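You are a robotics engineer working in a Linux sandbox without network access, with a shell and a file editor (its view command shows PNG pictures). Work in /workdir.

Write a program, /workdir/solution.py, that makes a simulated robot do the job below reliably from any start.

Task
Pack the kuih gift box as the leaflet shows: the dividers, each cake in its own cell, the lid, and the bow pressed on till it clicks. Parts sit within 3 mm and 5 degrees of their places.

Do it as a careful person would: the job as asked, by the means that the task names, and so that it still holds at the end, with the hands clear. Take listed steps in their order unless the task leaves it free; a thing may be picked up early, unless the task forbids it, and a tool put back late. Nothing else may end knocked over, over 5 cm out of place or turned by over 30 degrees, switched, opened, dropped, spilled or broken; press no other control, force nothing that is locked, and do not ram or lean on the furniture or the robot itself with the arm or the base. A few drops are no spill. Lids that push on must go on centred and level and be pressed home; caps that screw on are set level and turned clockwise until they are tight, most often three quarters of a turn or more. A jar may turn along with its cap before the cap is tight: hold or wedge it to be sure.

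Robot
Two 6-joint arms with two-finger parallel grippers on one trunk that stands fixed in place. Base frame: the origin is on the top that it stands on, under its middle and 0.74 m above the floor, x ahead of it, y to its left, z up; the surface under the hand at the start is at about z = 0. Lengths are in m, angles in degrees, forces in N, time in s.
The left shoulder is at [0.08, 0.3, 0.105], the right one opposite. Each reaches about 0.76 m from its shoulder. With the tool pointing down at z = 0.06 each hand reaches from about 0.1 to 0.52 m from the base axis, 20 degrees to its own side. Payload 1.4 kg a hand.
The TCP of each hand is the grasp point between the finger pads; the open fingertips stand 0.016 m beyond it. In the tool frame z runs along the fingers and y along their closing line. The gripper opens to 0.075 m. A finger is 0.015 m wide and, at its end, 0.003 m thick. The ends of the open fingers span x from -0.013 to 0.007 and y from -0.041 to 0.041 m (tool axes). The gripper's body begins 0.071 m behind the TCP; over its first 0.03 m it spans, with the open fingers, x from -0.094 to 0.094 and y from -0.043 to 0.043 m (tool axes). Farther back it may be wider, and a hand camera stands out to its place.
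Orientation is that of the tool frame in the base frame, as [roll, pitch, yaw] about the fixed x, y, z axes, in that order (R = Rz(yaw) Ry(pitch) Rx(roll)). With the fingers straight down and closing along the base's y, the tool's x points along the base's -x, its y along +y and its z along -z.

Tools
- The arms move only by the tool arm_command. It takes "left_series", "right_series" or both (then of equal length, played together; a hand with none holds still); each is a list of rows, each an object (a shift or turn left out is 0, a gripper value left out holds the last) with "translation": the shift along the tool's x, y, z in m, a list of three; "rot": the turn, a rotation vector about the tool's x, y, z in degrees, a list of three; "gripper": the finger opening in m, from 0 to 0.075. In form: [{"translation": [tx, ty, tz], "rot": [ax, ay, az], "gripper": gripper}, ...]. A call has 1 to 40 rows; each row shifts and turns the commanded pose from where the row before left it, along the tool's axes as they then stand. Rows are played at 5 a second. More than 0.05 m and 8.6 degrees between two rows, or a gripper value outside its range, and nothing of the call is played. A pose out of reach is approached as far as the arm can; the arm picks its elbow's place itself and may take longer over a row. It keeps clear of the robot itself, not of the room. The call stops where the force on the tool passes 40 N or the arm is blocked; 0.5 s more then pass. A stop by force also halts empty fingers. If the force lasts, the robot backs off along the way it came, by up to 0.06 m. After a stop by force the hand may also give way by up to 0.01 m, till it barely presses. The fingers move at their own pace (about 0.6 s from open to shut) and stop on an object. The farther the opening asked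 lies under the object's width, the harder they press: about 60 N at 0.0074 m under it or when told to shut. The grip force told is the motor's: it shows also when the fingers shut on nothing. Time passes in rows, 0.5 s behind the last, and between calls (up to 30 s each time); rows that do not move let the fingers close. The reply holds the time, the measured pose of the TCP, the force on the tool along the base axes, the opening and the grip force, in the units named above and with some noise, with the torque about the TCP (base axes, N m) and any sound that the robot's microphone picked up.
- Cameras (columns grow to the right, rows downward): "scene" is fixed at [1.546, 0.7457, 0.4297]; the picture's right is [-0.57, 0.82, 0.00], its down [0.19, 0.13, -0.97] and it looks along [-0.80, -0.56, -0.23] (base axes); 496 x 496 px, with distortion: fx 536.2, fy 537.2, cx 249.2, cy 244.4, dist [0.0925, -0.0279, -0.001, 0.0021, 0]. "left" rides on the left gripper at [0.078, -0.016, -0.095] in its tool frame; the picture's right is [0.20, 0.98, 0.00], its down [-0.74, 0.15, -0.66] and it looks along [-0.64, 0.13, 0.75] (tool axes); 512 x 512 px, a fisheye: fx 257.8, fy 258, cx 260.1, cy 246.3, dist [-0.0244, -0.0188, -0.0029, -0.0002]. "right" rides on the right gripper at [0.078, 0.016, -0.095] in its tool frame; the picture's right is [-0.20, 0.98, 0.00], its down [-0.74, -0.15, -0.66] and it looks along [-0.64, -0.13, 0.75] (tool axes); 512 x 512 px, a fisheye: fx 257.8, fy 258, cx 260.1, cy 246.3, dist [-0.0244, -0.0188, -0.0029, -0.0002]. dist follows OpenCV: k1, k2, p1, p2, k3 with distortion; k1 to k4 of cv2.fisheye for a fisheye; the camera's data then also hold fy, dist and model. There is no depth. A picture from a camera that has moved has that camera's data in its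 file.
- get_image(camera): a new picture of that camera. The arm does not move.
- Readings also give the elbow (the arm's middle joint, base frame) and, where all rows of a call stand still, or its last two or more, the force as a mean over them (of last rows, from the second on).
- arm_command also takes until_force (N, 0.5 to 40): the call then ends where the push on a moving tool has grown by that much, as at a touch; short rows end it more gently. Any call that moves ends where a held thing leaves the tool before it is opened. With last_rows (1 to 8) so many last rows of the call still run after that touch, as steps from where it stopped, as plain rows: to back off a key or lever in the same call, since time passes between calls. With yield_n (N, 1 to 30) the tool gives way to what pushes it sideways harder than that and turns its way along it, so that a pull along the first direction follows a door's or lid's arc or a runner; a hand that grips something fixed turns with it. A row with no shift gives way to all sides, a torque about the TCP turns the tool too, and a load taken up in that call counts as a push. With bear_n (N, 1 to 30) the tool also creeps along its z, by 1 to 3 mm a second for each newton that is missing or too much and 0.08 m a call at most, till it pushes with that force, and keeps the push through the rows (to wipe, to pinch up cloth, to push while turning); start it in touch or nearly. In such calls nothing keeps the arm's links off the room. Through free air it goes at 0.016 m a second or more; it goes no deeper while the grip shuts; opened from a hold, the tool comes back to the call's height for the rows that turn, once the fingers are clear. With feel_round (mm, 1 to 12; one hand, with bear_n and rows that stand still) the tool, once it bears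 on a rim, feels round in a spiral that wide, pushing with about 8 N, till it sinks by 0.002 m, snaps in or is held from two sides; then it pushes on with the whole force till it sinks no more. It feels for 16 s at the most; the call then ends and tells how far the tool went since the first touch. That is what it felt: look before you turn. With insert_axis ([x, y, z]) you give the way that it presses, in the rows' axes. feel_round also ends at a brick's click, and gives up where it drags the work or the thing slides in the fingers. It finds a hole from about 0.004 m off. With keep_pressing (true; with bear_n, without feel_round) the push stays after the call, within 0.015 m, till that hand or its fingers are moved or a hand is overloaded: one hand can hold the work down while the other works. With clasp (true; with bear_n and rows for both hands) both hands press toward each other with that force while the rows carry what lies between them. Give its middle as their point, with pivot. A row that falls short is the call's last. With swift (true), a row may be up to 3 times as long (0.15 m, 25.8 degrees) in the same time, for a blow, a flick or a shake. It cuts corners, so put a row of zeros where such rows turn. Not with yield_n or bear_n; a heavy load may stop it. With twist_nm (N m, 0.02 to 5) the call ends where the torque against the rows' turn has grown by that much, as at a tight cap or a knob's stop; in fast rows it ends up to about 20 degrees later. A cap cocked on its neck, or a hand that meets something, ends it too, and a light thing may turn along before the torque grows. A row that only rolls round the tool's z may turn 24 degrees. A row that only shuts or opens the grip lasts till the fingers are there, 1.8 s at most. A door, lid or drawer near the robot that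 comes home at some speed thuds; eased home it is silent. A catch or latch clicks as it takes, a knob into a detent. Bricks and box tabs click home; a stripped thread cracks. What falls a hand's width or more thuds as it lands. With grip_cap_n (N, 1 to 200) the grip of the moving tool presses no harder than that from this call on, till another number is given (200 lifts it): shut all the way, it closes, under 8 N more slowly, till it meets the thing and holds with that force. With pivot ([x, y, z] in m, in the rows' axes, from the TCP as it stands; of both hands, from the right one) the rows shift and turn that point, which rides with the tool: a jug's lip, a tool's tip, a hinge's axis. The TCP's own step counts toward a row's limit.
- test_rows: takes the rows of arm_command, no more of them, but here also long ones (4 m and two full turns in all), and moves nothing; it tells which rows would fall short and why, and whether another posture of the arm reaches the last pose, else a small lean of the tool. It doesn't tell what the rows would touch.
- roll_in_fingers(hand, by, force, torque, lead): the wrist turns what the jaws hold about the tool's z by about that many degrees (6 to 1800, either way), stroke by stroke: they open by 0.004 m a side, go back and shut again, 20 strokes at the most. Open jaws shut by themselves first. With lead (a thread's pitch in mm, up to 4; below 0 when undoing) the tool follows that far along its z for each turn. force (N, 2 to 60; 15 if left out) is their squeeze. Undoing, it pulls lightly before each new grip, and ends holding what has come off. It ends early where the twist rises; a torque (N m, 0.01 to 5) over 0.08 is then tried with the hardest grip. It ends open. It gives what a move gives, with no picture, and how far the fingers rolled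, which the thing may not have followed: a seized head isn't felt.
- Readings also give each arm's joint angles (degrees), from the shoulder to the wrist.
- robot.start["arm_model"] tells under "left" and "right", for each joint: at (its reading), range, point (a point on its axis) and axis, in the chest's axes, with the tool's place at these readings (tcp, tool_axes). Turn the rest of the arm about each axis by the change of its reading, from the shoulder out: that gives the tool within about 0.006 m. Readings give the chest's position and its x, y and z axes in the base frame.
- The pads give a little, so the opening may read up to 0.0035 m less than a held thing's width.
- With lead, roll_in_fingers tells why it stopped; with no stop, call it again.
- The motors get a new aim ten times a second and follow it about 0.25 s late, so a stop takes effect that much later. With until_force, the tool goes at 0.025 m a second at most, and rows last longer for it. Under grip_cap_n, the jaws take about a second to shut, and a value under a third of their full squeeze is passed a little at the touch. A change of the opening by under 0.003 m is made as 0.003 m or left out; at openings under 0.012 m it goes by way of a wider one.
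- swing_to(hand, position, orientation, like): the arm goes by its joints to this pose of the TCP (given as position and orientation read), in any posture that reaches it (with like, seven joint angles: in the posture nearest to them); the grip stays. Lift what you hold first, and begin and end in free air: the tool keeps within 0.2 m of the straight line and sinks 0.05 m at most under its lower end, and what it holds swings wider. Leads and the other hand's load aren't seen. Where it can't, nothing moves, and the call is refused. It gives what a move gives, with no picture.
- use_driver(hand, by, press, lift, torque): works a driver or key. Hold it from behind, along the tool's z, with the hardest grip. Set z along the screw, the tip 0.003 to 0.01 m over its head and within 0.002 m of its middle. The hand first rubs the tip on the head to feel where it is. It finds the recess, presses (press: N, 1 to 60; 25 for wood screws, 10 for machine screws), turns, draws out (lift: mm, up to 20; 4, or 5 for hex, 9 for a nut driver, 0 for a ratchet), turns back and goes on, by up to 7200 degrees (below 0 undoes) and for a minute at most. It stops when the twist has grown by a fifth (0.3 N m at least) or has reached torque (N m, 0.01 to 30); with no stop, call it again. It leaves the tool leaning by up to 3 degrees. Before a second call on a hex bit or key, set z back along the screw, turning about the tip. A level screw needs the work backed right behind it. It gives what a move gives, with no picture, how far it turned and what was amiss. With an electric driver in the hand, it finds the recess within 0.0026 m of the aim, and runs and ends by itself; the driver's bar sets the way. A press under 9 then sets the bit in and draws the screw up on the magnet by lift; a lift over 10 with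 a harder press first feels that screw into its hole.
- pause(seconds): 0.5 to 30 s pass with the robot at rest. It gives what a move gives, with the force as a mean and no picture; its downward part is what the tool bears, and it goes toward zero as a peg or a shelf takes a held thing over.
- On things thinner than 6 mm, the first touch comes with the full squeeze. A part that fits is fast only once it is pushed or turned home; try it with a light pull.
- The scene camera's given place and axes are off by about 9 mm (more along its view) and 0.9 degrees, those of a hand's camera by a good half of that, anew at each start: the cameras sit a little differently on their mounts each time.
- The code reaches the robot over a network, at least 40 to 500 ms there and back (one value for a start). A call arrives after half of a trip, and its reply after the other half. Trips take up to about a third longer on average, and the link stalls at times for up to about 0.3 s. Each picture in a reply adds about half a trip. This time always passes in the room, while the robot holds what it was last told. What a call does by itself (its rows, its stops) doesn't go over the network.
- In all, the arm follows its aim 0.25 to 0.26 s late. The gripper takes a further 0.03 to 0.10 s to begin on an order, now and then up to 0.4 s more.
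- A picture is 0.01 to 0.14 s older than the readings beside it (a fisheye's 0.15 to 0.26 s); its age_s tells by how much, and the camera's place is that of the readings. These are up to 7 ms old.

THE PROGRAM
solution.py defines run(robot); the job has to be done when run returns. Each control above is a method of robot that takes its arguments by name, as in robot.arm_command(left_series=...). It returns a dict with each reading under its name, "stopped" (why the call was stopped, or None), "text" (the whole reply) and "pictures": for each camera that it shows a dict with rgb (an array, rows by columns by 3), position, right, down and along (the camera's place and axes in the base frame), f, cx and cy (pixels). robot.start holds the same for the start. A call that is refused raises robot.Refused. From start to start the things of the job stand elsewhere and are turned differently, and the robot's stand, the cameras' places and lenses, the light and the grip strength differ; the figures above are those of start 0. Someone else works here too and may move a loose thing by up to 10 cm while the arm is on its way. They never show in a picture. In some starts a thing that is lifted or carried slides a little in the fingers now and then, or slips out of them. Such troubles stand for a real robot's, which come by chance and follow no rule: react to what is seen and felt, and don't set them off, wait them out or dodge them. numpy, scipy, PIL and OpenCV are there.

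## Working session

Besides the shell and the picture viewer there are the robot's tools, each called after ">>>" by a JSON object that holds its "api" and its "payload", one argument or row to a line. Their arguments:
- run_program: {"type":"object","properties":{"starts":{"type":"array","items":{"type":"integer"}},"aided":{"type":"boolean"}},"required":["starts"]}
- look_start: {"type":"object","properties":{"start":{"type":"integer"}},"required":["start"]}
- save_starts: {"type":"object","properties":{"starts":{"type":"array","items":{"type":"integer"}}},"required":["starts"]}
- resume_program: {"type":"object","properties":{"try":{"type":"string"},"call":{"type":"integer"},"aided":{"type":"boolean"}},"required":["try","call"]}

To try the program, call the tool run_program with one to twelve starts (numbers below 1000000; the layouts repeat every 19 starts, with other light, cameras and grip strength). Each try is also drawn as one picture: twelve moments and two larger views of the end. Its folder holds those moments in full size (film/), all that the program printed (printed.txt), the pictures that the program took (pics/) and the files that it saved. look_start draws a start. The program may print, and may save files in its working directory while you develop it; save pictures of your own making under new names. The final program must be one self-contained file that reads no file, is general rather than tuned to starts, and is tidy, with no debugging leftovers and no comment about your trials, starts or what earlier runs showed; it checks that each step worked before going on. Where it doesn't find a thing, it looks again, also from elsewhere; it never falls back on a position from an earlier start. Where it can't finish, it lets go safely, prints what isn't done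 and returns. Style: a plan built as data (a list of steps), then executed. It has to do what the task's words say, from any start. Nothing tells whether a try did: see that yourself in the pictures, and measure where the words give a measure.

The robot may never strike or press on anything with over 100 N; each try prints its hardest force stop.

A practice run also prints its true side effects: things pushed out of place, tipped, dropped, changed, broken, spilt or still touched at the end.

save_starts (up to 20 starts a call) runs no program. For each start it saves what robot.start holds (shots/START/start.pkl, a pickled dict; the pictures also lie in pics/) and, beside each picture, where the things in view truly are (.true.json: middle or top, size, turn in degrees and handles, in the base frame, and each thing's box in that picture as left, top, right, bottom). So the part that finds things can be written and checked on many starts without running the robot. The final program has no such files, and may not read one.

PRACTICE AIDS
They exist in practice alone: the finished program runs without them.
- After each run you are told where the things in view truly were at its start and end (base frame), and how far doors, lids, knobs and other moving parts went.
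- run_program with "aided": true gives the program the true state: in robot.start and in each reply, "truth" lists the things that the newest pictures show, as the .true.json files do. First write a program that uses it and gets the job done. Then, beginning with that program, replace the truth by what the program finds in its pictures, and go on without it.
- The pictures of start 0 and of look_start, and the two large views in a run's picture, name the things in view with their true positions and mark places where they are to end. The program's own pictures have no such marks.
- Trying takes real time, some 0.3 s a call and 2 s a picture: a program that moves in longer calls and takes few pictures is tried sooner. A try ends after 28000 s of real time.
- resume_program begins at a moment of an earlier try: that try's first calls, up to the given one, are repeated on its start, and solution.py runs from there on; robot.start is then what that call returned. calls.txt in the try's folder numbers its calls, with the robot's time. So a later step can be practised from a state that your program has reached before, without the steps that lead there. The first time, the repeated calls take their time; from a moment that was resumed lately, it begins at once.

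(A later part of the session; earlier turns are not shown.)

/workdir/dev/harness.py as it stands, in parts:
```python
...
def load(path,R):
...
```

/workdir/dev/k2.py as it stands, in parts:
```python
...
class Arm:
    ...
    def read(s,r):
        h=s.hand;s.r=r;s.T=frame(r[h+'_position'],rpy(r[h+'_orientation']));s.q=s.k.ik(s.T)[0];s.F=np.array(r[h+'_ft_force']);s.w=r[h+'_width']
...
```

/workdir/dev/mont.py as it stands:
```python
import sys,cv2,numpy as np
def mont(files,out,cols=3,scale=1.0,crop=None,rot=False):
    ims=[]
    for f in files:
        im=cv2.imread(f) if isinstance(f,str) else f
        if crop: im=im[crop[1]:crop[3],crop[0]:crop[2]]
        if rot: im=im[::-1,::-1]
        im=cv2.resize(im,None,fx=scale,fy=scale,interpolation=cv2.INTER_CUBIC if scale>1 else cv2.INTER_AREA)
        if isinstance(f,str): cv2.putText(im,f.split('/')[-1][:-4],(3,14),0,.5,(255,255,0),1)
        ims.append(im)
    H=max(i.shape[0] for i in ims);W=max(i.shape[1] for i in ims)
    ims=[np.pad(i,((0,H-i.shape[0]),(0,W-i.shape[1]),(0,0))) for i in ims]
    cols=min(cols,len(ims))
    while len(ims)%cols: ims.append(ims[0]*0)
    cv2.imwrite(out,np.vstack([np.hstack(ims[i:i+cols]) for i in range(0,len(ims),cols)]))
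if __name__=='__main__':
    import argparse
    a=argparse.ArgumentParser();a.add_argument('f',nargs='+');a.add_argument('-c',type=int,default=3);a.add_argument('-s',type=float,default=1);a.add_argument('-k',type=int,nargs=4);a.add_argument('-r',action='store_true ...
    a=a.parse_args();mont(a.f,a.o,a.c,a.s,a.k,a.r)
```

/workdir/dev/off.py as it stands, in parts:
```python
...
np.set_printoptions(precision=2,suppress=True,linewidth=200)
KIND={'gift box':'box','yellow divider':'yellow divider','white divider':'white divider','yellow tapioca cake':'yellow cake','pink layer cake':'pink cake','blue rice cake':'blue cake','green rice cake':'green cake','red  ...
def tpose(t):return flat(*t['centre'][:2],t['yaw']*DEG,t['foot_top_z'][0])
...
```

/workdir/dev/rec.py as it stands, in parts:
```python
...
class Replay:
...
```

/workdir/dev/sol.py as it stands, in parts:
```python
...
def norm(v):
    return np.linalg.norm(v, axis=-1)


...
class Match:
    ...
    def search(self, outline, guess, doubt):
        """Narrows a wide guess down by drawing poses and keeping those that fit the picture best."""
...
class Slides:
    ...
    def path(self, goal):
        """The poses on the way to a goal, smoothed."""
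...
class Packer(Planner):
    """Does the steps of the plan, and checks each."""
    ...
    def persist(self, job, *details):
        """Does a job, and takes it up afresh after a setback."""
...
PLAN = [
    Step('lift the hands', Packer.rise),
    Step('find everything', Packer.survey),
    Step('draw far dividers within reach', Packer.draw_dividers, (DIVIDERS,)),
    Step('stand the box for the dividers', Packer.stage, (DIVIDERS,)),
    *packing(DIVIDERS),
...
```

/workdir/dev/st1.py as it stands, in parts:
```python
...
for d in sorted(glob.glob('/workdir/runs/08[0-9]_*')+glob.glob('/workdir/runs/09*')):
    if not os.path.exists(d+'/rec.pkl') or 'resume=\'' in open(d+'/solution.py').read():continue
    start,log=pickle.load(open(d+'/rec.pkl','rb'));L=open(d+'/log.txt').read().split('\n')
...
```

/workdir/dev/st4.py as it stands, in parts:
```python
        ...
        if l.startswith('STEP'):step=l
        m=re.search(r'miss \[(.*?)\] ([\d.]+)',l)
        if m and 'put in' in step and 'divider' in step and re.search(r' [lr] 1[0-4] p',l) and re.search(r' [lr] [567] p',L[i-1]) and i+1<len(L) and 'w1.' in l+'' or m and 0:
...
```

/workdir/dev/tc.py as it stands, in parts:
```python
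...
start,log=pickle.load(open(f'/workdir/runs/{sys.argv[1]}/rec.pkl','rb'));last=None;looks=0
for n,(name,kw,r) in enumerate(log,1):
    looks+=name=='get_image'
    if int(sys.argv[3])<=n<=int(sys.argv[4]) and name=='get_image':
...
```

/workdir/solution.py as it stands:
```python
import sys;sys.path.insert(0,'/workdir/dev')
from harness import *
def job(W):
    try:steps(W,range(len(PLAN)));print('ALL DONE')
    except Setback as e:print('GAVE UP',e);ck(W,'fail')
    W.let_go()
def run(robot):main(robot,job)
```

View /workdir/runs/100_start167/film.png

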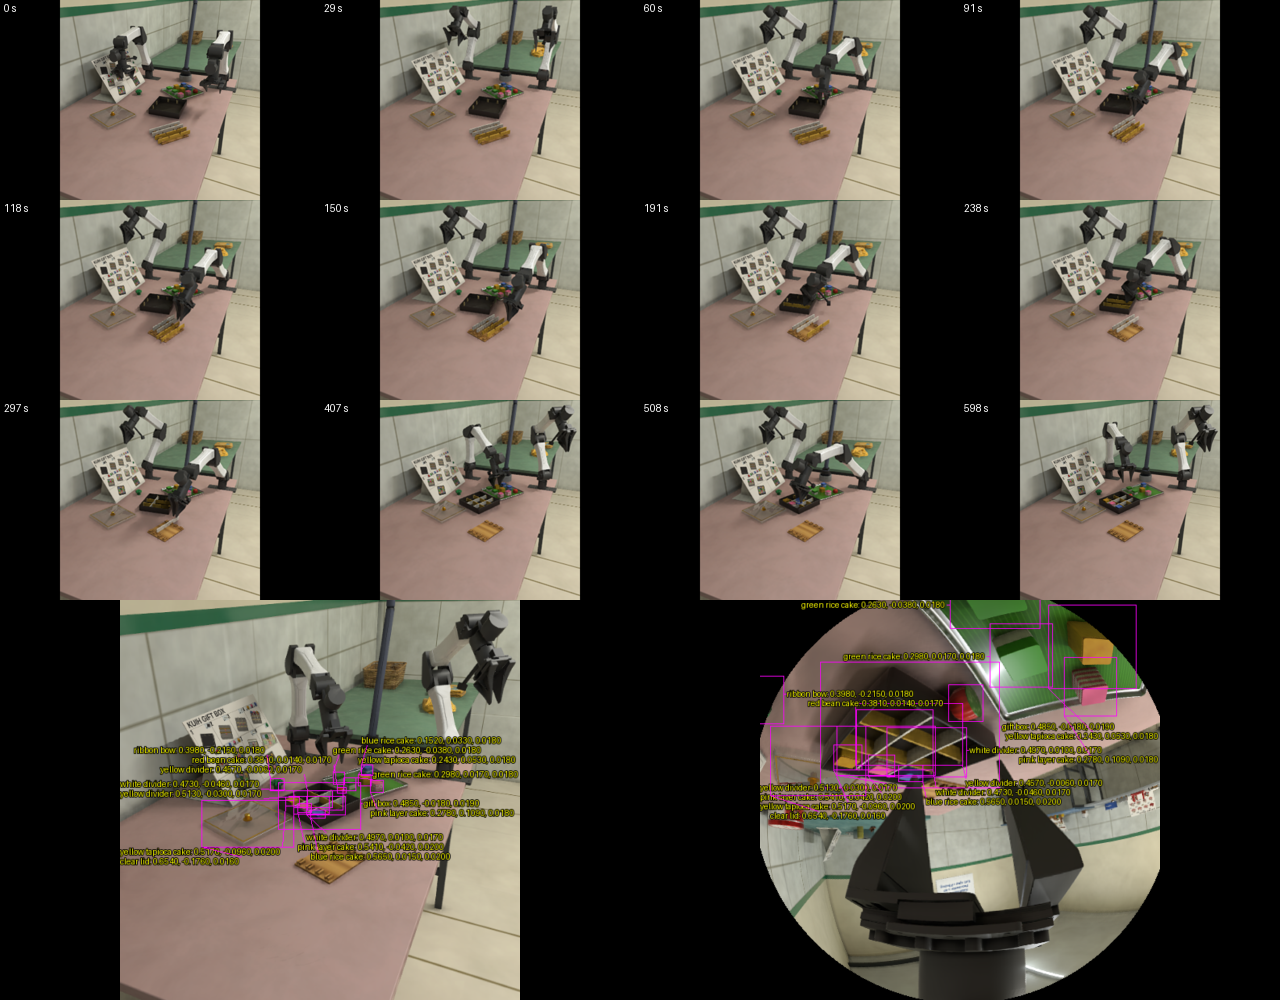

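```bash
cd /workdir/dev; cat rec.py; cat > mem2.py <<'E'
from harness import *
import resource,tracemalloc,pickle,os
run=sys.argv[1]
R=Replay(f'/workdir/runs/{run}/rec.pkl');CFG.update(draw=False,out='/tmp/rp');os.makedirs('/tmp/rp',exist_ok=True)
PEAK={};stack=[]
def wrapf(cls,name):
    old=getattr(cls,name)
    def new(*a,**k):
        cur,pk=tracemalloc.get_traced_memory()
        if stack:stack[-1]=max(stack[-1],pk)
        tracemalloc.reset_peak();stack.append(0)
        try:return old(*a,**k)
        finally:
            pk=max(stack.pop(),tracemalloc.get_traced_memory()[1]);PEAK[name]=max(PEAK.get(name,0),(pk-cur)/1e6)
            if stack:stack[-1]=max(stack[-1],pk)
    setattr(cls,name,new)
for c,ns in ((Packer,'room stand guess_ease righting lid_haul tugs way look route floor_plan efforts seek seek_tumbled vantages'),(View,'spot'),(Slides,'__init__')):
    for n in ns.split():wrapf(c,n)
tracemalloc.start()
W=Packer(R)
try:
    for k in range(int(sys.argv[2])):W.persist(PLAN[k].job,*PLAN[k].details)
except Replay.End as e:print('end',e)
print({k:round(v) for k,v in PEAK.items()},'now',tracemalloc.get_traced_memory()[0]/1e6)
E
timeout 570 python3 mem2.py 100_start166 12; python3 -c "
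import sys;sys.path.insert(0,'.')
import sol,resource;print('import only',resource.getrusage(0).ru_maxrss/1e3)"
```

```text
"""dev only: records every reply, so that a try can be replayed offline."""
import pickle,time,traceback,numpy as np,cv2
class Recorder:
    def __init__(s,robot):s.robot=robot;s.start=robot.start;s.Refused=robot.Refused;s.log=[];s.truth={}
    def __getattr__(s,name):
        def call(**kw):
            r=getattr(s.robot,name)(**kw);s.log.append((name,kw,r));return r
        return call
    def save(s):pickle.dump((s.start,s.log),open('rec.pkl','wb'))
class Replay:
    class Refused(Exception):pass
    class End(BaseException):pass
    def __init__(s,path):s.start,s.log=pickle.load(open(path,'rb'));s.n=0
    def __getattr__(s,name):
        def call(**kw):
            if s.n>=len(s.log) or s.log[s.n][0]!=name:raise Replay.End(s.n)
            s.n+=1;return s.log[s.n-1][2]
        return call
RESURVEY [np.float64(0.87), np.float64(0.61)] [ 2.7 -1.1  1.8] [ 3.7 -0.  -0.6]
Setback: the pink cake does not sit right
{'room': 16, 'route': 5, 'spot': 62, 'seek': 62, 'look': 94, 'floor_plan': 6, 'efforts': 492, 'tugs': 6, '__init__': 205, 'guess_ease': 537, 'way': 16, 'stand': 542, 'vantages': 3, 'lid_haul': 17} now 67.479225
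import only 88.356
```

```bash
cd /workdir/dev; grep -n "STEP press the bow" ../runs/100_start161/log.txt; sed -n '/STEP press the bow/,$p' ../runs/100_start161/log.txt | grep -v "^ " | cut -c1-170 | head -120
```

```text
608:STEP press the bow on till it clicks
STEP press the bow on till it clicks
WAY bow left 1.2 tilt 35 at [ 4.9  1.3 28.5]
look 148 left bow:95,98/214/2959/114  
look 149 left bow:86,93/260/4207/110  
look 150 left bow:84,94/180/3197/108  inhand [  11.3    0.    24.1 -166.1  -21.9   52.3]
look 151 left bow:77,92/180/3219/91 lid:85,92/1517/3265/128  inhand [  11.3    0.    24.1 -166.1  -21.9   52.4]
look 152 left bow:64,79/206/4175/97 lid:89,92/1593/2879/132  inhand [  11.3    0.    24.1 -166.1  -21.9   52.3]
look 153 left bow:57,86/206/4215/99 lid:89,93/1573/3039/123  inhand [  11.3    0.    24.1 -166.1  -21.9   52.4]
SETBACK the bow is caught on its way down
look 154 right lid:70,83/946/1060/130  
look 155 left bow:90,86/198/2449/114  
WAY bow left 1.0 tilt 35 at [ 5.1 -0.  28.5]
look 156 left bow:83,92/210/2985/115  
look 157 left bow:89,93/258/4318/113  
look 158 left bow:76,88/184/3378/113  inhand [  12.1    0.    25.6 -171.7   -0.    54.1]
look 159 left bow:85,93/178/3403/91 lid:89,95/1472/3376/128  inhand [  12.1    0.    25.6 -171.7   -0.    54. ]
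look 160 left bow:67,96/208/4276/98 lid:91,96/1598/3270/125  inhand [ 12.1   0.   25.6 171.7   0.  -54. ]
look 161 left bow:69,96/210/4282/96 lid:87,93/1590/3080/128  inhand [ 12.1   0.   25.6 171.7   0.  -54. ]
SETBACK the bow is caught on its way down
look 162 right lid:61,81/845/979/99  
look 163 left bow:91,94/192/2339/115  
WAY bow left 1.2 tilt 28 at [ 4.4  1.2 28.6]
look 164 left bow:95,94/206/2865/115  
look 165 left bow:91,96/250/4180/111  
look 166 left bow:86,94/172/3386/111  inhand [   8.8   -0.    26.4 -169.9  -22.4   42. ]
look 167 left bow:79,100/172/3346/104 lid:81,96/1680/3208/133  inhand [   8.7   -0.    26.5 -170.   -22.4   41.7]
look 168 left bow:73,89/200/4255/100 lid:91,96/1564/3087/137  inhand [   8.6   -0.    26.5 -170.1  -22.4   41.4]
look 169 left bow:63,93/204/4266/98 lid:93,96/1585/3134/140  inhand [   8.6   -0.    26.5 -170.1  -22.4   41.3]
SETBACK the bow is caught on its way down
look 170 right lid:53,86/902/1232/118  
look 171 left bow:85,89/194/2493/114  
WAY bow left 1.3 tilt 42 at [ 5.3  1.4 28.1]
look 172 left bow:82,94/218/3012/112  
look 173 left bow:80,86/264/4126/101  
look 174 left bow:85,91/172/2919/103  inhand [  14.9    0.1   23.4 -161.5  -21.3   62.8]
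look 175 left bow:68,88/174/2905/92 lid:91,93/1224/3118/133  inhand [  14.9    0.1   23.5 -161.5  -21.3   62.9]
look 176 left bow:61,72/214/3954/92 lid:82,92/1566/2655/132  inhand [  14.8    0.1   23.7 -161.4  -21.2   63.1]
look 177 left bow:62,74/208/4018/93 lid:85,91/1566/3024/118  inhand [  14.8    0.1   23.7 -161.3  -21.2   63.4]
SETBACK the bow is caught on its way down
look 178 right lid:68,75/1023/1517/136  
look 179 left bow:96,94/196/2390/109  
WAY bow left 1.0 tilt 35 at [ 4.9  1.3 28.5]
look 180 left bow:93,100/210/2939/114  
look 181 left bow:81,89/240/4168/111  
look 182 left bow:86,91/170/3006/106  inhand [  12.1    0.    25.5 -165.8  -21.8   53.1]
look 183 left bow:83,98/168/3022/91 lid:85,96/1454/3296/124  inhand [  12.1    0.    25.6 -165.7  -21.8   53.3]
look 184 left bow:64,83/212/4090/97 lid:87,93/1585/3154/128  inhand [  12.1    0.1   25.7 -165.7  -21.8   53.4]
look 185 left bow:64,91/208/4126/98 lid:87,93/1591/2884/123  inhand [  12.1    0.1   25.7 -165.6  -21.8   53.5]
SETBACK the bow is caught on its way down
look 186 right lid:72,82/1021/1606/135  
look 187 left bow:93,95/202/2573/117  
WAY bow left 1.0 tilt 35 at [ 4.9  1.3 28.5]
look 188 left bow:94,98/206/2947/114  
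look 189 left bow:83,91/258/4137/112  
look 190 left bow:78,89/182/3442/107  inhand [  11.5    0.    24.7 -165.9  -21.8   52.9]
look 191 left bow:71,82/186/3387/95 lid:88,95/1541/3325/128  inhand [  11.5    0.1   24.7 -165.9  -21.8   52.9]
look 192 left bow:62,82/212/4131/98 lid:90,92/1603/3156/128  inhand [  11.5    0.1   24.7 -165.9  -21.8   52.9]
look 193 left bow:62,84/208/4185/99 lid:87,94/1584/3159/128  inhand [  11.5    0.1   24.7 -165.8  -21.8   53. ]
SETBACK the bow is caught on its way down
look 194 right lid:67,84/912/1199/126  
look 195 left bow:94,97/144/2313/116  
WAY bow left 1.3 tilt 42 at [ 5.3  1.4 28.1]
look 196 left bow:79,92/222/3096/113  
look 197 left bow:79,88/258/4037/100  
look 198 left bow:80,81/170/2966/105  inhand [  15.     0.    23.9 -161.5  -21.3   62.9]
look 199 left bow:67,82/172/2971/86 lid:86,93/1274/3120/137  inhand [  15.     0.1   24.  -161.4  -21.2   63.1]
look 200 left bow:63,76/210/4004/97 lid:83,91/1589/2920/127  inhand [  15.     0.1   24.1 -161.4  -21.2   63.1]
look 201 left bow:63,74/212/4024/95 lid:84,93/1571/2880/127  inhand [  14.9    0.1   24.1 -161.3  -21.2   63.2]
SETBACK the bow is caught on its way down
look 202 right lid:71,81/878/1159/132  
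look 203 left bow:96,94/138/2210/115  
WAY bow left 1.3 tilt 42 at [ 5.3  1.4 28.1]
look 204 left bow:92,94/220/3058/115  
look 205 left bow:82,86/242/4069/105  
look 206 left bow:75,83/202/3629/108  inhand [  16.8    0.    24.2 -161.3  -21.2   63.2]
SETBACK the arm was stopped on its way
look 207 left bow:25,39/178/2289/0 MISSED bow 
look 208 left bow:22,43/174/2118/0 MISSED bow 
look 209 left bow:21,27/232/4139/104 MISSED bow 
look 210 left  MISSED bow 
look 211 left   
WAY bow left 0.7 tilt 28 at [ 4.6 -0.  28.6]
look 212 left bow:26,44/204/2849/100 MISSED bow 
SETBACK the bow is not seen
look 213 left bow:42,46/188/2727/111 MISSED bow 
look 214 left bow:39,40/190/2586/108 MISSED bow 
look 215 left bow:31,37/194/2758/112 MISSED bow 
look 216 left   
WAY bow left 0.5 tilt 20 at [ 3.9 -0.  28.5]
look 217 left bow:24,31/202/2901/102 MISSED bow 
SETBACK the bow is not seen
look 218 left bow:33,44/212/2965/107 MISSED bow 
look 219 left bow:45,51/204/3228/107 MISSED bow 
look 220 left bow:42,55/200/3038/106 MISSED bow 
look 221 left   
WAY bow left 1.4 tilt 42 at [ 5.3  1.4 28.1]
look 222 left bow:28,49/214/2891/92 MISSED bow 
SETBACK the bow is not seen
look 223 left bow:33,46/194/2863/107 MISSED bow 
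look 224 left bow:29,39/196/2827/112 MISSED bow 
look 225 left bow:28,43/196/2718/110 MISSED bow 
look 226 left  MISSED bow 
look 227 left   
WAY bow left 1.4 tilt 42 at [ 5.3  1.4 28.1]
look 228 left bow:32,53/206/2803/92 MISSED bow 
SETBACK the bow is not seen
SETBACK too many setbacks
CK fail 797
SCORE 15 parts, worst rb 55.8 mm, rb 180 deg | 0.8 0.7 1.5 0.9 0.6 1.9 0.3 0.3 1.3 0.6 1.3 1.2 0.0 2.0 55.8
```

```bash
cd /workdir/dev; sed -n '/STEP press the bow/,$p' ../runs/100_start161/log.txt | cut -c1-175 | sed -n 3,75p; R=../runs/100_start161; python3 mont.py $R/L150.jpg $R/L153.jpg $R/L161.jpg $R/L169.jpg $R/L177.jpg $R/L185.jpg -c 3 -s 1.2 -k 380 470 740 860
```

```text
  491 t854 l 17 p [ 362.9 -176.4   81.2] lag [-3.7 -1.5 -4.9] F [-5.1  8.6 -2.4] w61.8 g0.1   miss [2.7 1.5 2.1] 0.6
look 148 left bow:95,98/214/2959/114  
  493 t857 l 7 p [ 371.1 -189.3   46.2] lag [-3.1 -1.5 -5.8] F [-5.5  9.7 -2.2] w61.8 g0.1   miss [ 1.8 -0.5  3.5] 0.7
look 149 left bow:86,93/260/4207/110  
  495 t859 l 4 p [ 370.9 -190.7   31.5] lag [-1.2  0.5 -7.2] F [-0.2  0.5  0.6] w61.8 g0.0   miss [ 0.3 -0.8  3.3] 0.7
  496 t860 l 3 p [ 371.1 -190.3   28.6] lag [-0.4  1.2 -3.3] F [-1.8  3.2 -0.5] w61.8 g0.1   miss [ 0.6 -0.3  0.4] 0.5
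  497 t862 l 2 p [ 370.4 -191.    26.5] lag [-0.8  1.  -1.2] F [ 0.8 -1.6  0.1] w52.8 g0.0  
  498 t864 l 5 p [ 371.  -190.7   26.1] lag [-0.7  1.1 -0.8] F [-2.1  2.5 -0.2] w34.5 g11.3  
  499 t866 l 7 p [ 371.5 -190.5   77. ] lag [-0.8  0.5 -3.7] F [-3.3  5.1 -2.7] w33.3 g4.8   miss [1.1 0.4 0.8] 0.0
look 150 left bow:84,94/180/3197/108  inhand [  11.3    0.    24.1 -166.1  -21.9   52.3]
  501 t873 l 25 p [379.  291.3 121.8] lag [-2.2 -0.2 -0.5] F [ 2.9 -0.8  1.5] w33.3 g4.6   miss [2.4 1.6 1.9] 0.6
look 151 left bow:77,92/180/3219/91 lid:85,92/1517/3265/128  inhand [  11.3    0.    24.1 -166.1  -21.9   52.4]
  503 t876 l 6 p [376.5 287.4  92.3] lag [ 0.2  1.7 -1.1] F [0.7 0.6 0.5] w43.8 g9.5   miss [-0.2 -3.2 -1.2] 0.4
look 152 left bow:64,79/206/4175/97 lid:89,92/1593/2879/132  inhand [  11.3    0.    24.1 -166.1  -21.9   52.3]
  505 t879 l 3 p [377.1 288.2  90. ] lag [-0.4  2.8 -2.8] F [0.9 0.3 1.4] w44.1 g8.2   miss [ 0.4 -1.4  0.5] 0.1
  506 t880 l 3 p [376.9 288.3  89.8] lag [-0.1  1.3 -0.1] F [ 0.5  0.  -0.6] w44.1 g8.7   miss [ 0.3 -1.1  0.2] 0.2
  507 t882 l 3 p [376.9 288.7  89.7] lag [-1.2  0.8 -0.5] F [-0.2 -0.9  0.1] w44.1 g8.0   miss [ 0.3 -0.5  0.1] 0.2
  508 t883 l 3 p [376.9 289.9  89.6] lag [-0.6  1.4 -0.1] F [-1.8  0.1 -1.2] w44.1 g8.2   miss [0.3 0.2 0. ] 0.3
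look 153 left bow:57,86/206/4215/99 lid:89,93/1573/3039/123  inhand [  11.3    0.    24.1 -166.1  -21.9   52.4]
  510 t886 l 3 p [377.2 289.8  85. ] lag [-0.5  0.5 -0.7] F [-0.6 -0.1  0.4] w44.1 g8.6   miss [ 0.5 -0.1 -1.5] 0.3
  511 t887 l 3 p [375.9 290.2  87.5] lag [0.4 0.8 0.8] F [ 2.4  0.  -0.3] w44.1 g8.2   miss [-0.8 -0.6  1. ] 0.2
  512 t888 l 3 p [377.7 289.5  87.7] lag [ 0.1 -0.3 -1.9] F [-1.4 -0.4  0.2] w44.1 g8.1   miss [1.1 0.5 1.2] 0.4
  513 t889 l 3 p [374.7 290.4  84.9] lag [ 0.4  0.4 -1.3] F [0.3 0.2 0.1] w44.1 g8.3   miss [-2.  -0.4 -1.5] 0.4
  514 t891 l 3 p [377.8 290.2  85.8] lag [-0.4 -0.7 -0.3] F [-0.1  0.3 -0.9] w44.1 g8.2   miss [ 1.1  0.3 -0.6] 0.2
  515 t893 l 6 p [381.4 290.   79.9] lag [-5.  -0.3 -8.3] F [ 1.1 -0.4  1.7] w44.4 g5.2   miss [4.9 0.1 6.1] 1.3
SETBACK the bow is caught on its way down
  516 t894 l 4 p [381.3 289.9  79.8] lag [-4.9 -0.3 -8.2] F [ 0.5 -0.   1.9] w44.4 g4.9  
  517 t897 l 9 p [382.  289.7 131.3] lag [-1.1  0.   0.9] F [-1.3  0.4 -1.4] w44.4 g4.9   miss [ 0.8 -0.3  1.4] 0.5
  518 t901 l 17 p [202.8 433.2 331.4] lag [-0.8 -0.8 -0.2] F [ 1.5 -1.  -1.1] w44.4 g5.3   miss [-0.7 -0.5  1.5] 0.5
  519 t906 r 19 p [392.  128.1 162.1] lag [ 0.2  0.9 -3. ] F [-0.1 -1.   0.9] w15.1 g0.0   miss [-0.8  1.2  1.3] 0.4
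look 154 right lid:70,83/946/1060/130  
  521 t911 r 19 p [ 262.1 -334.   304.4] lag [-3.3  0.6 -0.8] F [1.1 1.2 2.8] w15.1 g0.0   miss [ 1.1 -1.3  0.7] 0.3
  522 t920 l 37 p [ 360.1 -177.    75.9] lag [ 1.5 -2.2 -1.1] F [-3.7  6.  -1.9] w44.4 g5.2   miss [-1.6  0.8 -1.1] 0.2
  523 t923 l 16 p [ 369.8 -191.4   27.2] lag [ 0.4  0.6 -4.9] F [0.4 0.5 1.4] w44.4 g5.8   miss [0.2 0.2 1. ] 0.3
  524 t924 l 2 p [ 370.1 -191.5   25.3] lag [ 0.5  0.9 -3. ] F [-2.8  4.5 -0.5] w53.4 g0.2  
  525 t927 l 8 p [ 369.8 -190.5   74. ] lag [ 0.4 -0.2 -1.7] F [-2.1  2.8 -0.3] w53.4 g0.1   miss [ 0.   1.2 -1.2] 0.4
  526 t929 l 8 p [ 367.1 -141.3   87. ] lag [1.7 0.8 1.4] F [ 2.4 -3.6  0. ] w53.4 g0.1   miss [-0.9 -0.5  1.4] 0.3
look 155 left bow:90,86/198/2449/114  
WAY bow left 1.0 tilt 35 at [ 5.1 -0.  28.5]
  528 t932 l 7 p [ 361.6 -169.3   78.8] lag [-1.1 -0.5 -2.4] F [-2.   4.  -1.3] w62.3 g0.1   miss [ 0.1  0.5 -0.4] 0.1
look 156 left bow:83,92/210/2985/115  
  530 t935 l 6 p [ 367.1 -185.    44. ] lag [-1.2  0.3 -3.6] F [-4.3  7.6 -0.7] w62.3 g0.1   miss [ 1.  -1.6  1.3] 0.3
look 157 left bow:89,93/258/4318/113  
  532 t937 l 4 p [ 367.  -186.2   30.8] lag [-2.   0.5 -6.2] F [ 0.7 -1.1  1.5] w62.3 g0.0   miss [ 0.3 -1.2  2.5] 0.2
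  533 t938 l 3 p [ 367.3 -185.6   27.5] lag [-0.4  0.3  1.3] F [ 0.7 -1.2 -0.3] w62.3 g0.0   miss [ 0.4 -0.8 -0.9] 0.3
  534 t940 l 2 p [ 367.  -185.7   27.4] lag [-0.4 -0.1  1.1] F [-1.3  1.8 -0.4] w52.2 g0.1  
  535 t942 l 5 p [ 367.4 -185.2   28.2] lag [-0.5 -0.4  0.4] F [-2.2  2.9 -0.2] w35.7 g3.4  
  536 t944 l 7 p [ 366.6 -181.9   70.2] lag [ 0.2 -2.9  5. ] F [-0.5  2.  -1.3] w35.7 g4.0   miss [ 0.4  3.9 -7.9] 0.7
look 158 left bow:76,88/184/3378/113  inhand [  12.1    0.    25.6 -171.7   -0.    54.1]
  538 t951 l 25 p [377.5 291.  119.6] lag [-1.1 -0.1  2.9] F [ 1.  -0.6  0.1] w35.7 g3.2   miss [ 1.4  1.4 -1.5] 0.2
look 159 left bow:85,93/178/3403/91 lid:89,95/1472/3376/128  inhand [  12.1    0.    25.6 -171.7   -0.    54. ]
  540 t954 l 5 p [376.5 290.7  94.9] lag [-1.  -0.3 -2. ] F [4.8 1.2 1.8] w44.9 g8.0   miss [ 1.1  0.  -0.2] 0.3
look 160 left bow:67,96/208/4276/98 lid:91,96/1598/3270/125  inhand [ 12.1   0.   25.6 171.7   0.  -54. ]
  542 t956 l 3 p [377.3 290.   93.1] lag [-1.1 -1.1 -0.9] F [2.3 0.7 0.8] w45.2 g7.9   miss [1.4 0.6 2. ] 0.2
  543 t958 l 3 p [376.4 289.5  92.4] lag [-0.2 -0.6  0.1] F [2.5 0.2 0.5] w45.2 g7.7   miss [0.4 0.2 1.2] 0.2
  544 t959 l 3 p [375.9 289.3  91.7] lag [ 0.3 -0.6 -1. ] F [1.3 0.8 0.7] w45.2 g8.0   miss [-0.1 -0.   0.5] 0.2
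look 161 left bow:69,96/210/4282/96 lid:87,93/1590/3080/128  inhand [ 12.1   0.   25.6 171.7   0.  -54. ]
  546 t962 l 3 p [375.5 289.2  86.3] lag [ 0.5 -0.8 -0.6] F [-1.4 -0.1  0.1] w45.2 g8.0   miss [-0.5  0.5 -1.7] 0.4
  547 t963 l 3 p [375.8 289.6  87.6] lag [ 0.8 -0.6  2.1] F [ 1.5 -0.3 -0.3] w45.2 g7.7   miss [-0.2  0.3 -0.5] 0.2
  548 t965 l 7 p [379.9 289.4  82.2] lag [-4.4 -0.5 -9.1] F [0.8 0.  4.6] w45.2 g7.5   miss [ 4.2 -0.4  6.8] 1.3
SETBACK the bow is caught on its way down
  549 t966 l 4 p [379.9 289.3  82.1] lag [-4.4 -0.2 -9. ] F [-0.3  0.1  2.8] w45.2 g7.3  
  550 t969 l 9 p [379.  288.5 131.8] lag [ 0.1 -0.2  2.6] F [ 2.   0.7 -1.6] w45.2 g7.4   miss [-0.5 -0.8 -0.3] 0.1
  551 t973 l 17 p [202.8 432.1 330.9] lag [-0.6  0.2  0.3] F [ 1.7 -1.4 -1.5] w45.2 g7.6   miss [-0.9 -1.5  1. ] 0.2
  552 t978 r 19 p [267.4 129.6 177.4] lag [-3.4  2.4 -1.1] F [ 0.2 -0.5  1. ] w15.1 g0.0   miss [ 3.  -1.3 -2.1] 0.3
look 162 right lid:61,81/845/979/99  
  554 t983 r 19 p [ 261.5 -333.5  301.8] lag [-2.1  1.2  3.2] F [ 1.1  2.2 -0.6] w15.1 g0.1   miss [ 0.1 -0.9 -1.9] 0.5
  555 t991 l 37 p [ 362.4 -169.5   79.6] lag [-1.7 -2.3 -2.7] F [-3.2  4.5 -1.5] w45.2 g7.9   miss [0.7 0.4 0.6] 0.2
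  556 t995 l 16 p [ 366.5 -185.7   29.1] lag [-0.   0.2 -4.8] F [ 6.  -8.4  2.9] w45.2 g7.6   miss [-0.8 -0.5  1. ] 0.3
  557 t996 l 2 p [ 366.6 -185.4   27.5] lag [-0.2 -0.2 -3.2] F [-2.4  3.5 -0.3] w53.4 g0.0  
  558 t998 l 8 p [ 366.2 -185.1   73.3] lag [-0.1  0.   1.2] F [-1.8  1.2 -0.5] w53.4 g0.1   miss [ 0.3  0.7 -4.1] 0.2
  559 t1000 l 4 p [ 360.  -136.1   94.8] lag [-1.1  1.9  1.6] F [ 2.7 -3.5  0.6] w53.4 g0.0   miss [ 1.9 -1.6  1.1] 0.6
look 163 left bow:91,94/192/2339/115  
```

View /workdir/dev/v.png

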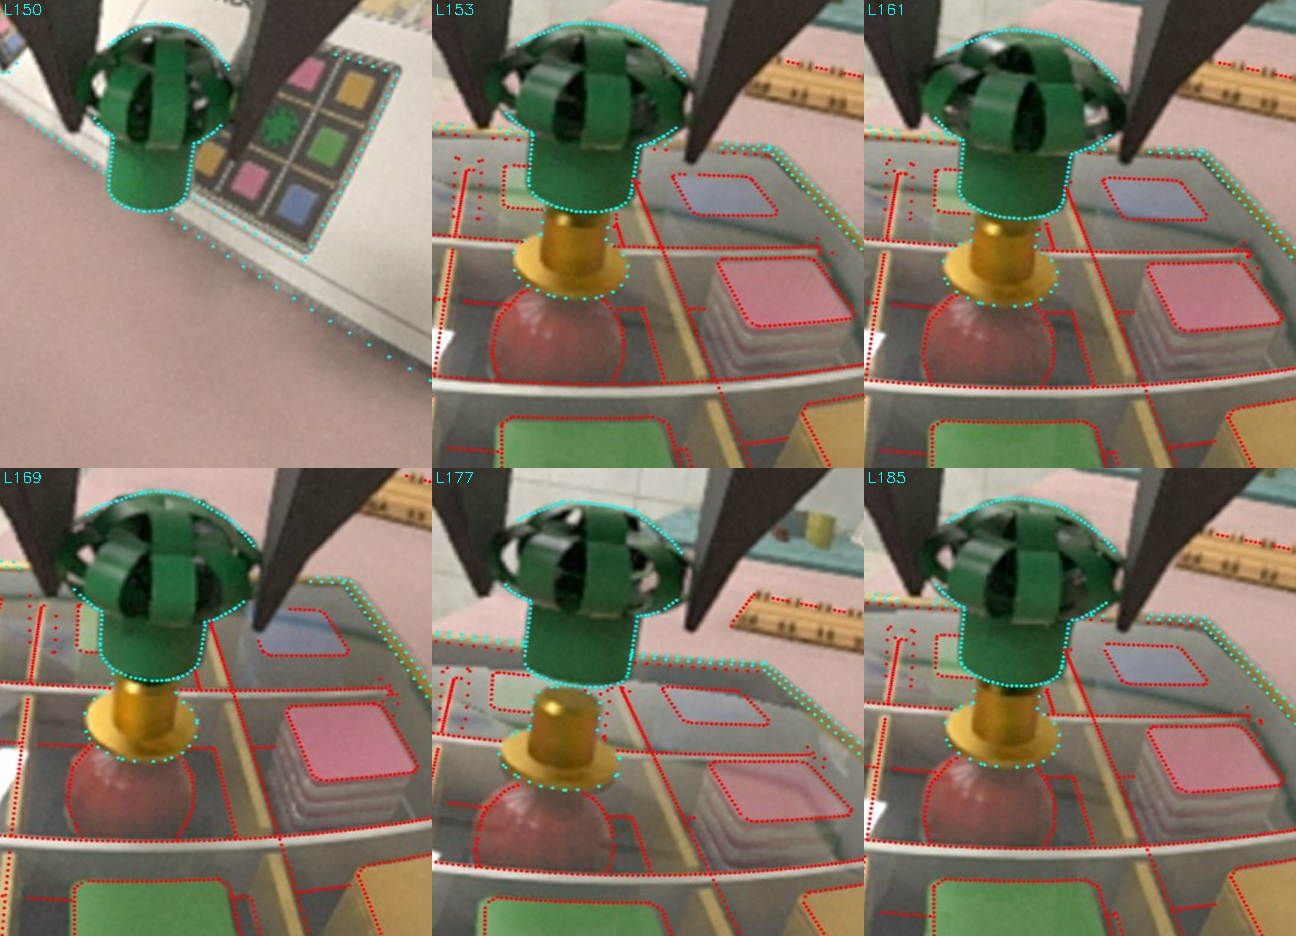

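```bash
cd /workdir/dev; cat tc.py | head -30; cat > bw.py <<'E'
import sys,re,glob,pickle,numpy as np,os
for d in sorted(glob.glob('/workdir/runs/'+sys.argv[1])):
    if not os.path.exists(d+'/rec.pkl'):continue
    t=open(d+'/log.txt').read()
    if 'STEP press the bow' not in t:continue
    L=t[t.index('STEP press the bow'):].split('\n');start,log=pickle.load(open(d+'/rec.pkl','rb'))
    if 'resume=' in open(d+'/solution.py').read():continue
    for i,l in enumerate(L):
        if l.startswith('WAY'):way=l.split()[2]+' '+l.split()[5];n=0
        if l.startswith('look') and 'bow:' in l and 'lid:' in l and 'inhand' in l:
            n+=1
            if n==3:
                j=i+1
                while j<len(L) and L[j].startswith(' ') and L[j].split()[3]=='3' and 'miss' in L[j]:j+=1
                if not L[j].startswith(' '):continue
                c=int(L[i+1].split()[0])-2
                while log[c][0]!='get_image':c-=1
                tr={x['name']:np.array(x['middle']) for x in log[c][2].get('truth',[]) if 'middle' in x}
                p=np.array(re.search(r'p \[(.*?)\]',L[i-1]).group(1).split(),float);p1=np.array(re.search(r'p \[(.*?)\]',L[j-1]).group(1).split(),float) if j>i+1 else p
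                rel=(tr['ribbon bow']-tr['clear lid'])*1e3+p1-p if 'ribbon bow' in tr and 'clear lid' in tr else None
                b=np.array([80,300 if way[0]=='l' else -300]);u=(p[:2]-b)/np.linalg.norm(p[:2]-b);Rm=np.array([u,[-u[1],u[0]]])
                miss=np.array(re.search(r'miss \[(.*?)\]',L[j]).group(1).split(),float)
                print(d[-12:],way.ljust(8),'r%3.0f'%np.linalg.norm(p[:2]-b),'true',None if rel is None else np.r_[Rm@rel[:2],rel[2]-19].round(1),'miss',np.r_[Rm@miss[:2],miss[2]].round(1),re.search(r'F \[.*?\]',L[j]).group(0),'CAUGHT' if L[j+1].startswith('SETB') else '')
E
python3 bw.py '09[59]_*' ; python3 bw.py '100_*'
```

```text
"""tc.py RUN name c0 c1: true pose of a thing whenever it changes"""
import sys,pickle,numpy as np
start,log=pickle.load(open(f'/workdir/runs/{sys.argv[1]}/rec.pkl','rb'));last=None;looks=0
for n,(name,kw,r) in enumerate(log,1):
    looks+=name=='get_image'
    if int(sys.argv[3])<=n<=int(sys.argv[4]) and name=='get_image':
        ts=[(t['centre'],t['tilt'],{k:v for k,v in t.items() if k not in('centre','tilt','name','yaw','size','box','handles','top')}) for t in r.get('truth') or [] if sys.argv[2] in t['name']]
        if ts and ts!=last:print('L%d'%looks,*[x for t in ts for x in t if x!={}],end='; ');last=ts
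095_start145 left 35  r290 true None miss [ 0.1  0.6 -1.1] F [-0.2 -0.2  1.3] 
095_start146 right 35 r543 true None miss [ 1.1 -0.1  9. ] F [1.1 1.4 2.4] CAUGHT
095_start146 right 35 r544 true None miss [ 0.  -0.4  0.7] F [ 1.9  1.7 -0.6] 
095_start147 left 35  r404 true None miss [ 0.4  0.2 -0.5] F [-0.2 -0.5 -0.1] 
095_start148 right 20 r435 true None miss [-0.   0.1 -1. ] F [ 0.3 -0.5  1.3] 
095_start149 right 20 r466 true None miss [ 0.1 -0.3  2.7] F [1.2 0.7 0.7] 
095_start150 right 28 r511 true None miss [0.4 0.3 2.8] F [0.  0.4 0. ] 
099_start151 left 20  r240 true None miss [0.3 0.2 1.1] F [ 2.5 -0.1  2.2] 
099_start152 right 20 r453 true None miss [-0.2  0.5 -0.1] F [2.4 1.2 0.8] 
099_start153 left 20  r227 true None miss [-0.4 -0.1  1.1] F [1.9 0.1 1.1] 
099_start154 right 20 r241 true None miss [-0.5 -0.1  0. ] F [-0.4 -0.2  0. ] 
099_start155 right 28 r502 true None miss [ 2.  -0.3  7.5] F [1.6 1.9 2.8] CAUGHT
099_start155 right 28 r503 true None miss [ 0.5 -1.1  8. ] F [-0.7  0.   0.6] CAUGHT
099_start155 right 28 r502 true None miss [ 0.6 -0.5  3.3] F [ 0.2  1.  -0.1] 
099_start156 left 28  r438 true None miss [ 0.1  0.3 -0.1] F [-0.2 -0.8  0.7] 
099_start157 left 20  r300 true None miss [ 0.   0.2 -0.6] F [-1.9 -0.2 -0.5] 
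099_start158 left 35  r295 true None miss [-0.2 -0.2 -0.7] F [ 0.  -0.7  1.3] 
100_start159 left 28  r261 true None miss [-0.1  0.7 -0.2] F [1.1 0.4 0.7] 
100_start160 left 20  r242 true None miss [0.1 0.2 0.9] F [-0.1  0.5  0.9] 
100_start161 left 35  r297 true None miss [4.9 0.3 6.1] F [ 1.1 -0.4  1.7] CAUGHT
100_start161 left 35  r296 true None miss [ 4.2 -0.2  6.8] F [0.8 0.  4.6] CAUGHT
100_start161 left 28  r298 true None miss [6.6 0.4 6.8] F [5.2 1.7 3.4] CAUGHT
100_start161 left 42  r297 true None miss [6.7 0.  9.2] F [-0.6  0.7  3.4] CAUGHT
100_start161 left 35  r295 true None miss [3.9 0.5 6.4] F [-1.8 -1.4  2.2] CAUGHT
100_start161 left 35  r296 true None miss [ 6.5 -0.7  5.9] F [0.5 1.5 2.8] CAUGHT
100_start161 left 42  r295 true None miss [5.1 0.3 6. ] F [1.5 0.  4.1] CAUGHT
100_start162 right 28 r525 true None miss [ 1.  -0.   5.3] F [5.4 5.9 2.6] 
100_start163 left 28  r494 true None miss [-0.  -0.4 -1. ] F [ 2.2 -1.3  0.6] 
100_start164 left 35  r248 true None miss [0.4 0.3 1.3] F [ 0.4 -0.3  0.4] 
100_start165 left 35  r399 true None miss [ 4.4 -1.2  6. ] F [-2.2  2.6  0.6] 
100_start166 left 35  r405 true None miss [0.1 0.6 0.1] F [ 1.1 -0.6  0.6] 
100_start168 right 20 r458 true None miss [-0.3 -0.4 -0.1] F [ 2.4  1.3 -0.1] 
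100_start169 right 28 r508 true None miss [-0.7  0.6  1.2] F [ 1.1  2.7 -0.1] 
100_start170 left 20  r251 true None miss [1.  0.1 0.6] F [0.3 0.3 1.1] 
```

```bash
cd /workdir/dev; sed -i "s/x\['middle'\]/x['centre']/; s/'middle' in x/'centre' in x/" bw.py; python3 bw.py '09[59]_*' | cut -c1-110; python3 bw.py '100_*'| cut -c1-110; sed -n '/STEP press the bow/,$p' ../runs/100_start165/log.txt | cut -c1-175 | sed -n 16,45p
```

```text
095_start145 left 35  r290 true [-0.1 -0.1 17.8] miss [ 0.1  0.6 -1.1] F [-0.2 -0.2  1.3] 
095_start146 right 35 r543 true [ 0.   0.4 18.1] miss [ 1.1 -0.1  9. ] F [1.1 1.4 2.4] CAUGHT
095_start146 right 35 r544 true [ 0.9  0.4 17.1] miss [ 0.  -0.4  0.7] F [ 1.9  1.7 -0.6] 
095_start147 left 35  r404 true [-0.6  0.1 18.1] miss [ 0.4  0.2 -0.5] F [-0.2 -0.5 -0.1] 
095_start148 right 20 r435 true [-0.1  0.3 18. ] miss [-0.   0.1 -1. ] F [ 0.3 -0.5  1.3] 
095_start149 right 20 r466 true [-0.4  0.  18.1] miss [ 0.1 -0.3  2.7] F [1.2 0.7 0.7] 
095_start150 right 28 r511 true [ 0.1 -0.8 17.3] miss [0.4 0.3 2.8] F [0.  0.4 0. ] 
099_start151 left 20  r240 true [ 1.5 -0.6 16.8] miss [0.3 0.2 1.1] F [ 2.5 -0.1  2.2] 
099_start152 right 20 r453 true [ 0.6 -0.2 17.8] miss [-0.2  0.5 -0.1] F [2.4 1.2 0.8] 
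099_start153 left 20  r227 true [ 0.7  0.1 14.5] miss [-0.4 -0.1  1.1] F [1.9 0.1 1.1] 
099_start154 right 20 r241 true [-0.   0.4 17.6] miss [-0.5 -0.1  0. ] F [-0.4 -0.2  0. ] 
099_start155 right 28 r502 true [ 0.5  0.6 16.7] miss [ 2.  -0.3  7.5] F [1.6 1.9 2.8] CAUGHT
099_start155 right 28 r503 true [ 0.8  1.6 16.8] miss [ 0.5 -1.1  8. ] F [-0.7  0.   0.6] CAUGHT
099_start155 right 28 r502 true [-0.3  0.7 16.3] miss [ 0.6 -0.5  3.3] F [ 0.2  1.  -0.1] 
099_start156 left 28  r438 true [ 0.1  0.1 18.9] miss [ 0.1  0.3 -0.1] F [-0.2 -0.8  0.7] 
099_start157 left 20  r300 true [-0.6  0.4 16. ] miss [ 0.   0.2 -0.6] F [-1.9 -0.2 -0.5] 
099_start158 left 35  r295 true [ 0.5 -0.5 17.7] miss [-0.2 -0.2 -0.7] F [ 0.  -0.7  1.3] 
100_start159 left 28  r261 true [-0.   0.2 16.9] miss [-0.1  0.7 -0.2] F [1.1 0.4 0.7] 
100_start160 left 20  r242 true [-0.6 -0.  17.4] miss [0.1 0.2 0.9] F [-0.1  0.5  0.9] 
100_start161 left 35  r297 true [ 0.9  0.3 16.2] miss [4.9 0.3 6.1] F [ 1.1 -0.4  1.7] CAUGHT
100_start161 left 35  r296 true [ 0.9 -0.7 16.9] miss [ 4.2 -0.2  6.8] F [0.8 0.  4.6] CAUGHT
100_start161 left 28  r298 true [ 1.8  1.2 16.8] miss [6.6 0.4 6.8] F [5.2 1.7 3.4] CAUGHT
100_start161 left 42  r297 true [ 1.7  1.1 15.9] miss [6.7 0.  9.2] F [-0.6  0.7  3.4] CAUGHT
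100_start161 left 35  r295 true [ 0.1  1.1 15.9] miss [3.9 0.5 6.4] F [-1.8 -1.4  2.2] CAUGHT
100_start161 left 35  r296 true [ 1.3  0.6 18.4] miss [ 6.5 -0.7  5.9] F [0.5 1.5 2.8] CAUGHT
100_start161 left 42  r295 true [ 1.3  0.1 18.4] miss [5.1 0.3 6. ] F [1.5 0.  4.1] CAUGHT
100_start162 right 28 r525 true [ 0.4 -0.4 16.7] miss [ 1.  -0.   5.3] F [5.4 5.9 2.6] 
100_start163 left 28  r494 true [ 0.8 -0.  19.1] miss [-0.  -0.4 -1. ] F [ 2.2 -1.3  0.6] 
100_start164 left 35  r248 true [ 1.1 -0.5 16.9] miss [0.4 0.3 1.3] F [ 0.4 -0.3  0.4] 
100_start165 left 35  r399 true [ 0.1  0.9 17.5] miss [ 4.4 -1.2  6. ] F [-2.2  2.6  0.6] 
100_start166 left 35  r405 true [-1.3  0.4 17.9] miss [0.1 0.6 0.1] F [ 1.1 -0.6  0.6] 
100_start168 right 20 r458 true [ 0.4  0.9 16. ] miss [-0.3 -0.4 -0.1] F [ 2.4  1.3 -0.1] 
100_start169 right 28 r508 true [ 0.9 -1.  17.4] miss [-0.7  0.6  1.2] F [ 1.1  2.7 -0.1] 
100_start170 left 20  r251 true [ 2.  -0.7 16.6] miss [1.  0.1 0.6] F [0.3 0.3 1.1] 
  461 t811 l 10 p [ 451.9 -134.8   77.8] lag [-1.3  2.5  5.2] F [ 2.6 -3.   0.1] w35.6 g3.4   miss [ 1.8 -1.7 -1.3] 0.1
look 129 left bow:84,97/194/4055/109  inhand [  12.2    0.    26.1 -171.7   -0.    54.1]
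  463 t816 l 16 p [443.  139.1 121.7] lag [2.3 2.2 2.2] F [ 3.1 -1.7  0.5] w35.6 g3.0   miss [-1.6 -0.9 -0.2] 0.2
look 130 left bow:83,96/190/4039/104 lid:84,93/1370/4449/141  inhand [  12.1   -0.    26.2 -171.8   -0.    53.8]
  465 t820 l 6 p [445.5 138.8  94.4] lag [-0.4  2.  -1.4] F [-4.4  2.7 -2. ] w44.8 g6.9   miss [ 0.7 -1.6 -1.4] 0.2
look 131 left bow:74,89/232/5085/103 lid:88,95/1390/4423/132  inhand [ 12.2  -0.   26.2 171.7   0.  -54. ]
  467 t822 l 3 p [445.7 139.9  92.2] lag [-0.7 -0.  -3.3] F [0.5 0.1 1.4] w45.1 g8.0   miss [0.9 0.2 0.5] 0.1
  468 t823 l 3 p [445.8 140.2  92.1] lag [-0.7 -0.2 -0. ] F [ 0.7  0.1 -0.1] w45.1 g8.4   miss [ 0.7 -0.3  0.4] 0.1
  469 t824 l 3 p [445.9 140.1  91.2] lag [-0.9 -0.8  2.5] F [ 3.  -1.1 -0.2] w45.1 g8.2   miss [ 0.9  0.2 -0.5] 0.2
  470 t826 l 3 p [444.  140.3  91. ] lag [ 0.6 -1.1  3.7] F [-2.4  1.7 -2. ] w45.1 g8.1   miss [-0.9  0.6 -0.8] 0.3
  471 t827 l 3 p [445.4 138.5  92. ] lag [ 0.3 -0.5  3.3] F [-0.7  0.8 -1.1] w45.1 g7.9   miss [ 0.5 -1.2  0.3] 0.2
look 132 left bow:78,92/232/5106/105 lid:81,92/1380/4429/121  inhand [ 12.2  -0.   26.2 171.7   0.  -54. ]
  473 t829 l 3 p [445.2 138.9  88.9] lag [-0.4  0.6  1.2] F [-0.3 -0.  -0.1] w45.1 g7.8   miss [0.9 0.1 0.2] 0.4
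  474 t830 l 3 p [444.9 140.3  88.5] lag [ 0.2  0.7 -0.1] F [-2.3 -0.  -0.8] w45.1 g7.9   miss [ 0.1  0.4 -0.3] 0.1
  475 t832 l 6 p [448.7 137.9  81.7] lag [-3.7  2.5 -8.9] F [-2.2  2.6  0.6] w45.1 g7.5   miss [ 3.5 -2.9  6. ] 1.3
  476 t834 l 3 p [451.4 136.8  79.5] lag [ -6.5   3.2 -13. ] F [ 0.6 -0.1  3.5] w44.8 g7.6  
  477 t835 l 4 p [451.7 137.   79.3] lag [-0.1  0.2 -1.8] F [ 4.5 -1.   1.5] w44.8 g7.2  
  478 t836 l 2 p [451.5 136.8  79.1] lag [-0.3 -0.3 -1.6] F [-0.4  0.4 -0.1] w56.8 g0.0  
  479 t839 l 8 p [450.8 136.7 128. ] lag [1.1 1.8 3.9] F [ 0.1  0.3 -1.5] w56.8 g0.0   miss [-1.1 -0.8 -1. ] 0.1
look 133 left bow:80,87/248/4190/120  
SITS bow True [-2.2  2.3  0.1] 2.9 -44.8
  481 t842 l 8 p [450.9 135.1 126. ] lag [ 1.6  0.5 -1.8] F [-4.5  2.1 -2.3] w56.8 g0.1   miss [-2.  -0.9 -0.2] 0.3
  482 t846 l 2 p [451.5 135.  124.7] lag [ 0.4  0.4 -0.5] F [0.  0.1 0.1] w0.0 g0.0  
look 134 left bow:77,80/240/3754/120 lid:80,97/1434/3191/147  
  484 t849 l 7 p [449.  136.  100.1] lag [0.2 0.7 2. ] F [ 4.1 -2.2  1.5] w0.0 g0.1   miss [ 0.3 -0.3 -0.1] 0.2
  485 t851 l 3 p [449.6 137.2 100.1] lag [0.4 1.2 2. ] F [ 0.1 -0.1 -0.1] w0.0 g0.0   miss [ 0.4 -0.2 -0.1] 0.1
  486 t852 l 1 p [450.2 137.   96.7] lag [-0.2  1.4  0.4] F [ 2.2 -0.4  0.8] w0.0 g0.0   miss [ 1.  -0.4  1.5] 0.1
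  487 t853 l 3 p [450.7 137.2  95.8] lag [-0.7  1.2 -6.7] F [ 3.1 -1.8  6.3] w0.0 g0.0  
  488 t854 l 3 p [450.  137.5  94.4] lag [  0.    1.  -13.4] F [ 2.6 -2.   7. ] w0.0 g0.0  heard: snap
  489 t855 l 4 p [450.1 137.3  94.9] lag [-0.1  0.1 -2.5] F [-7.2  2.8 -2. ] w0.0 g0.1  
```

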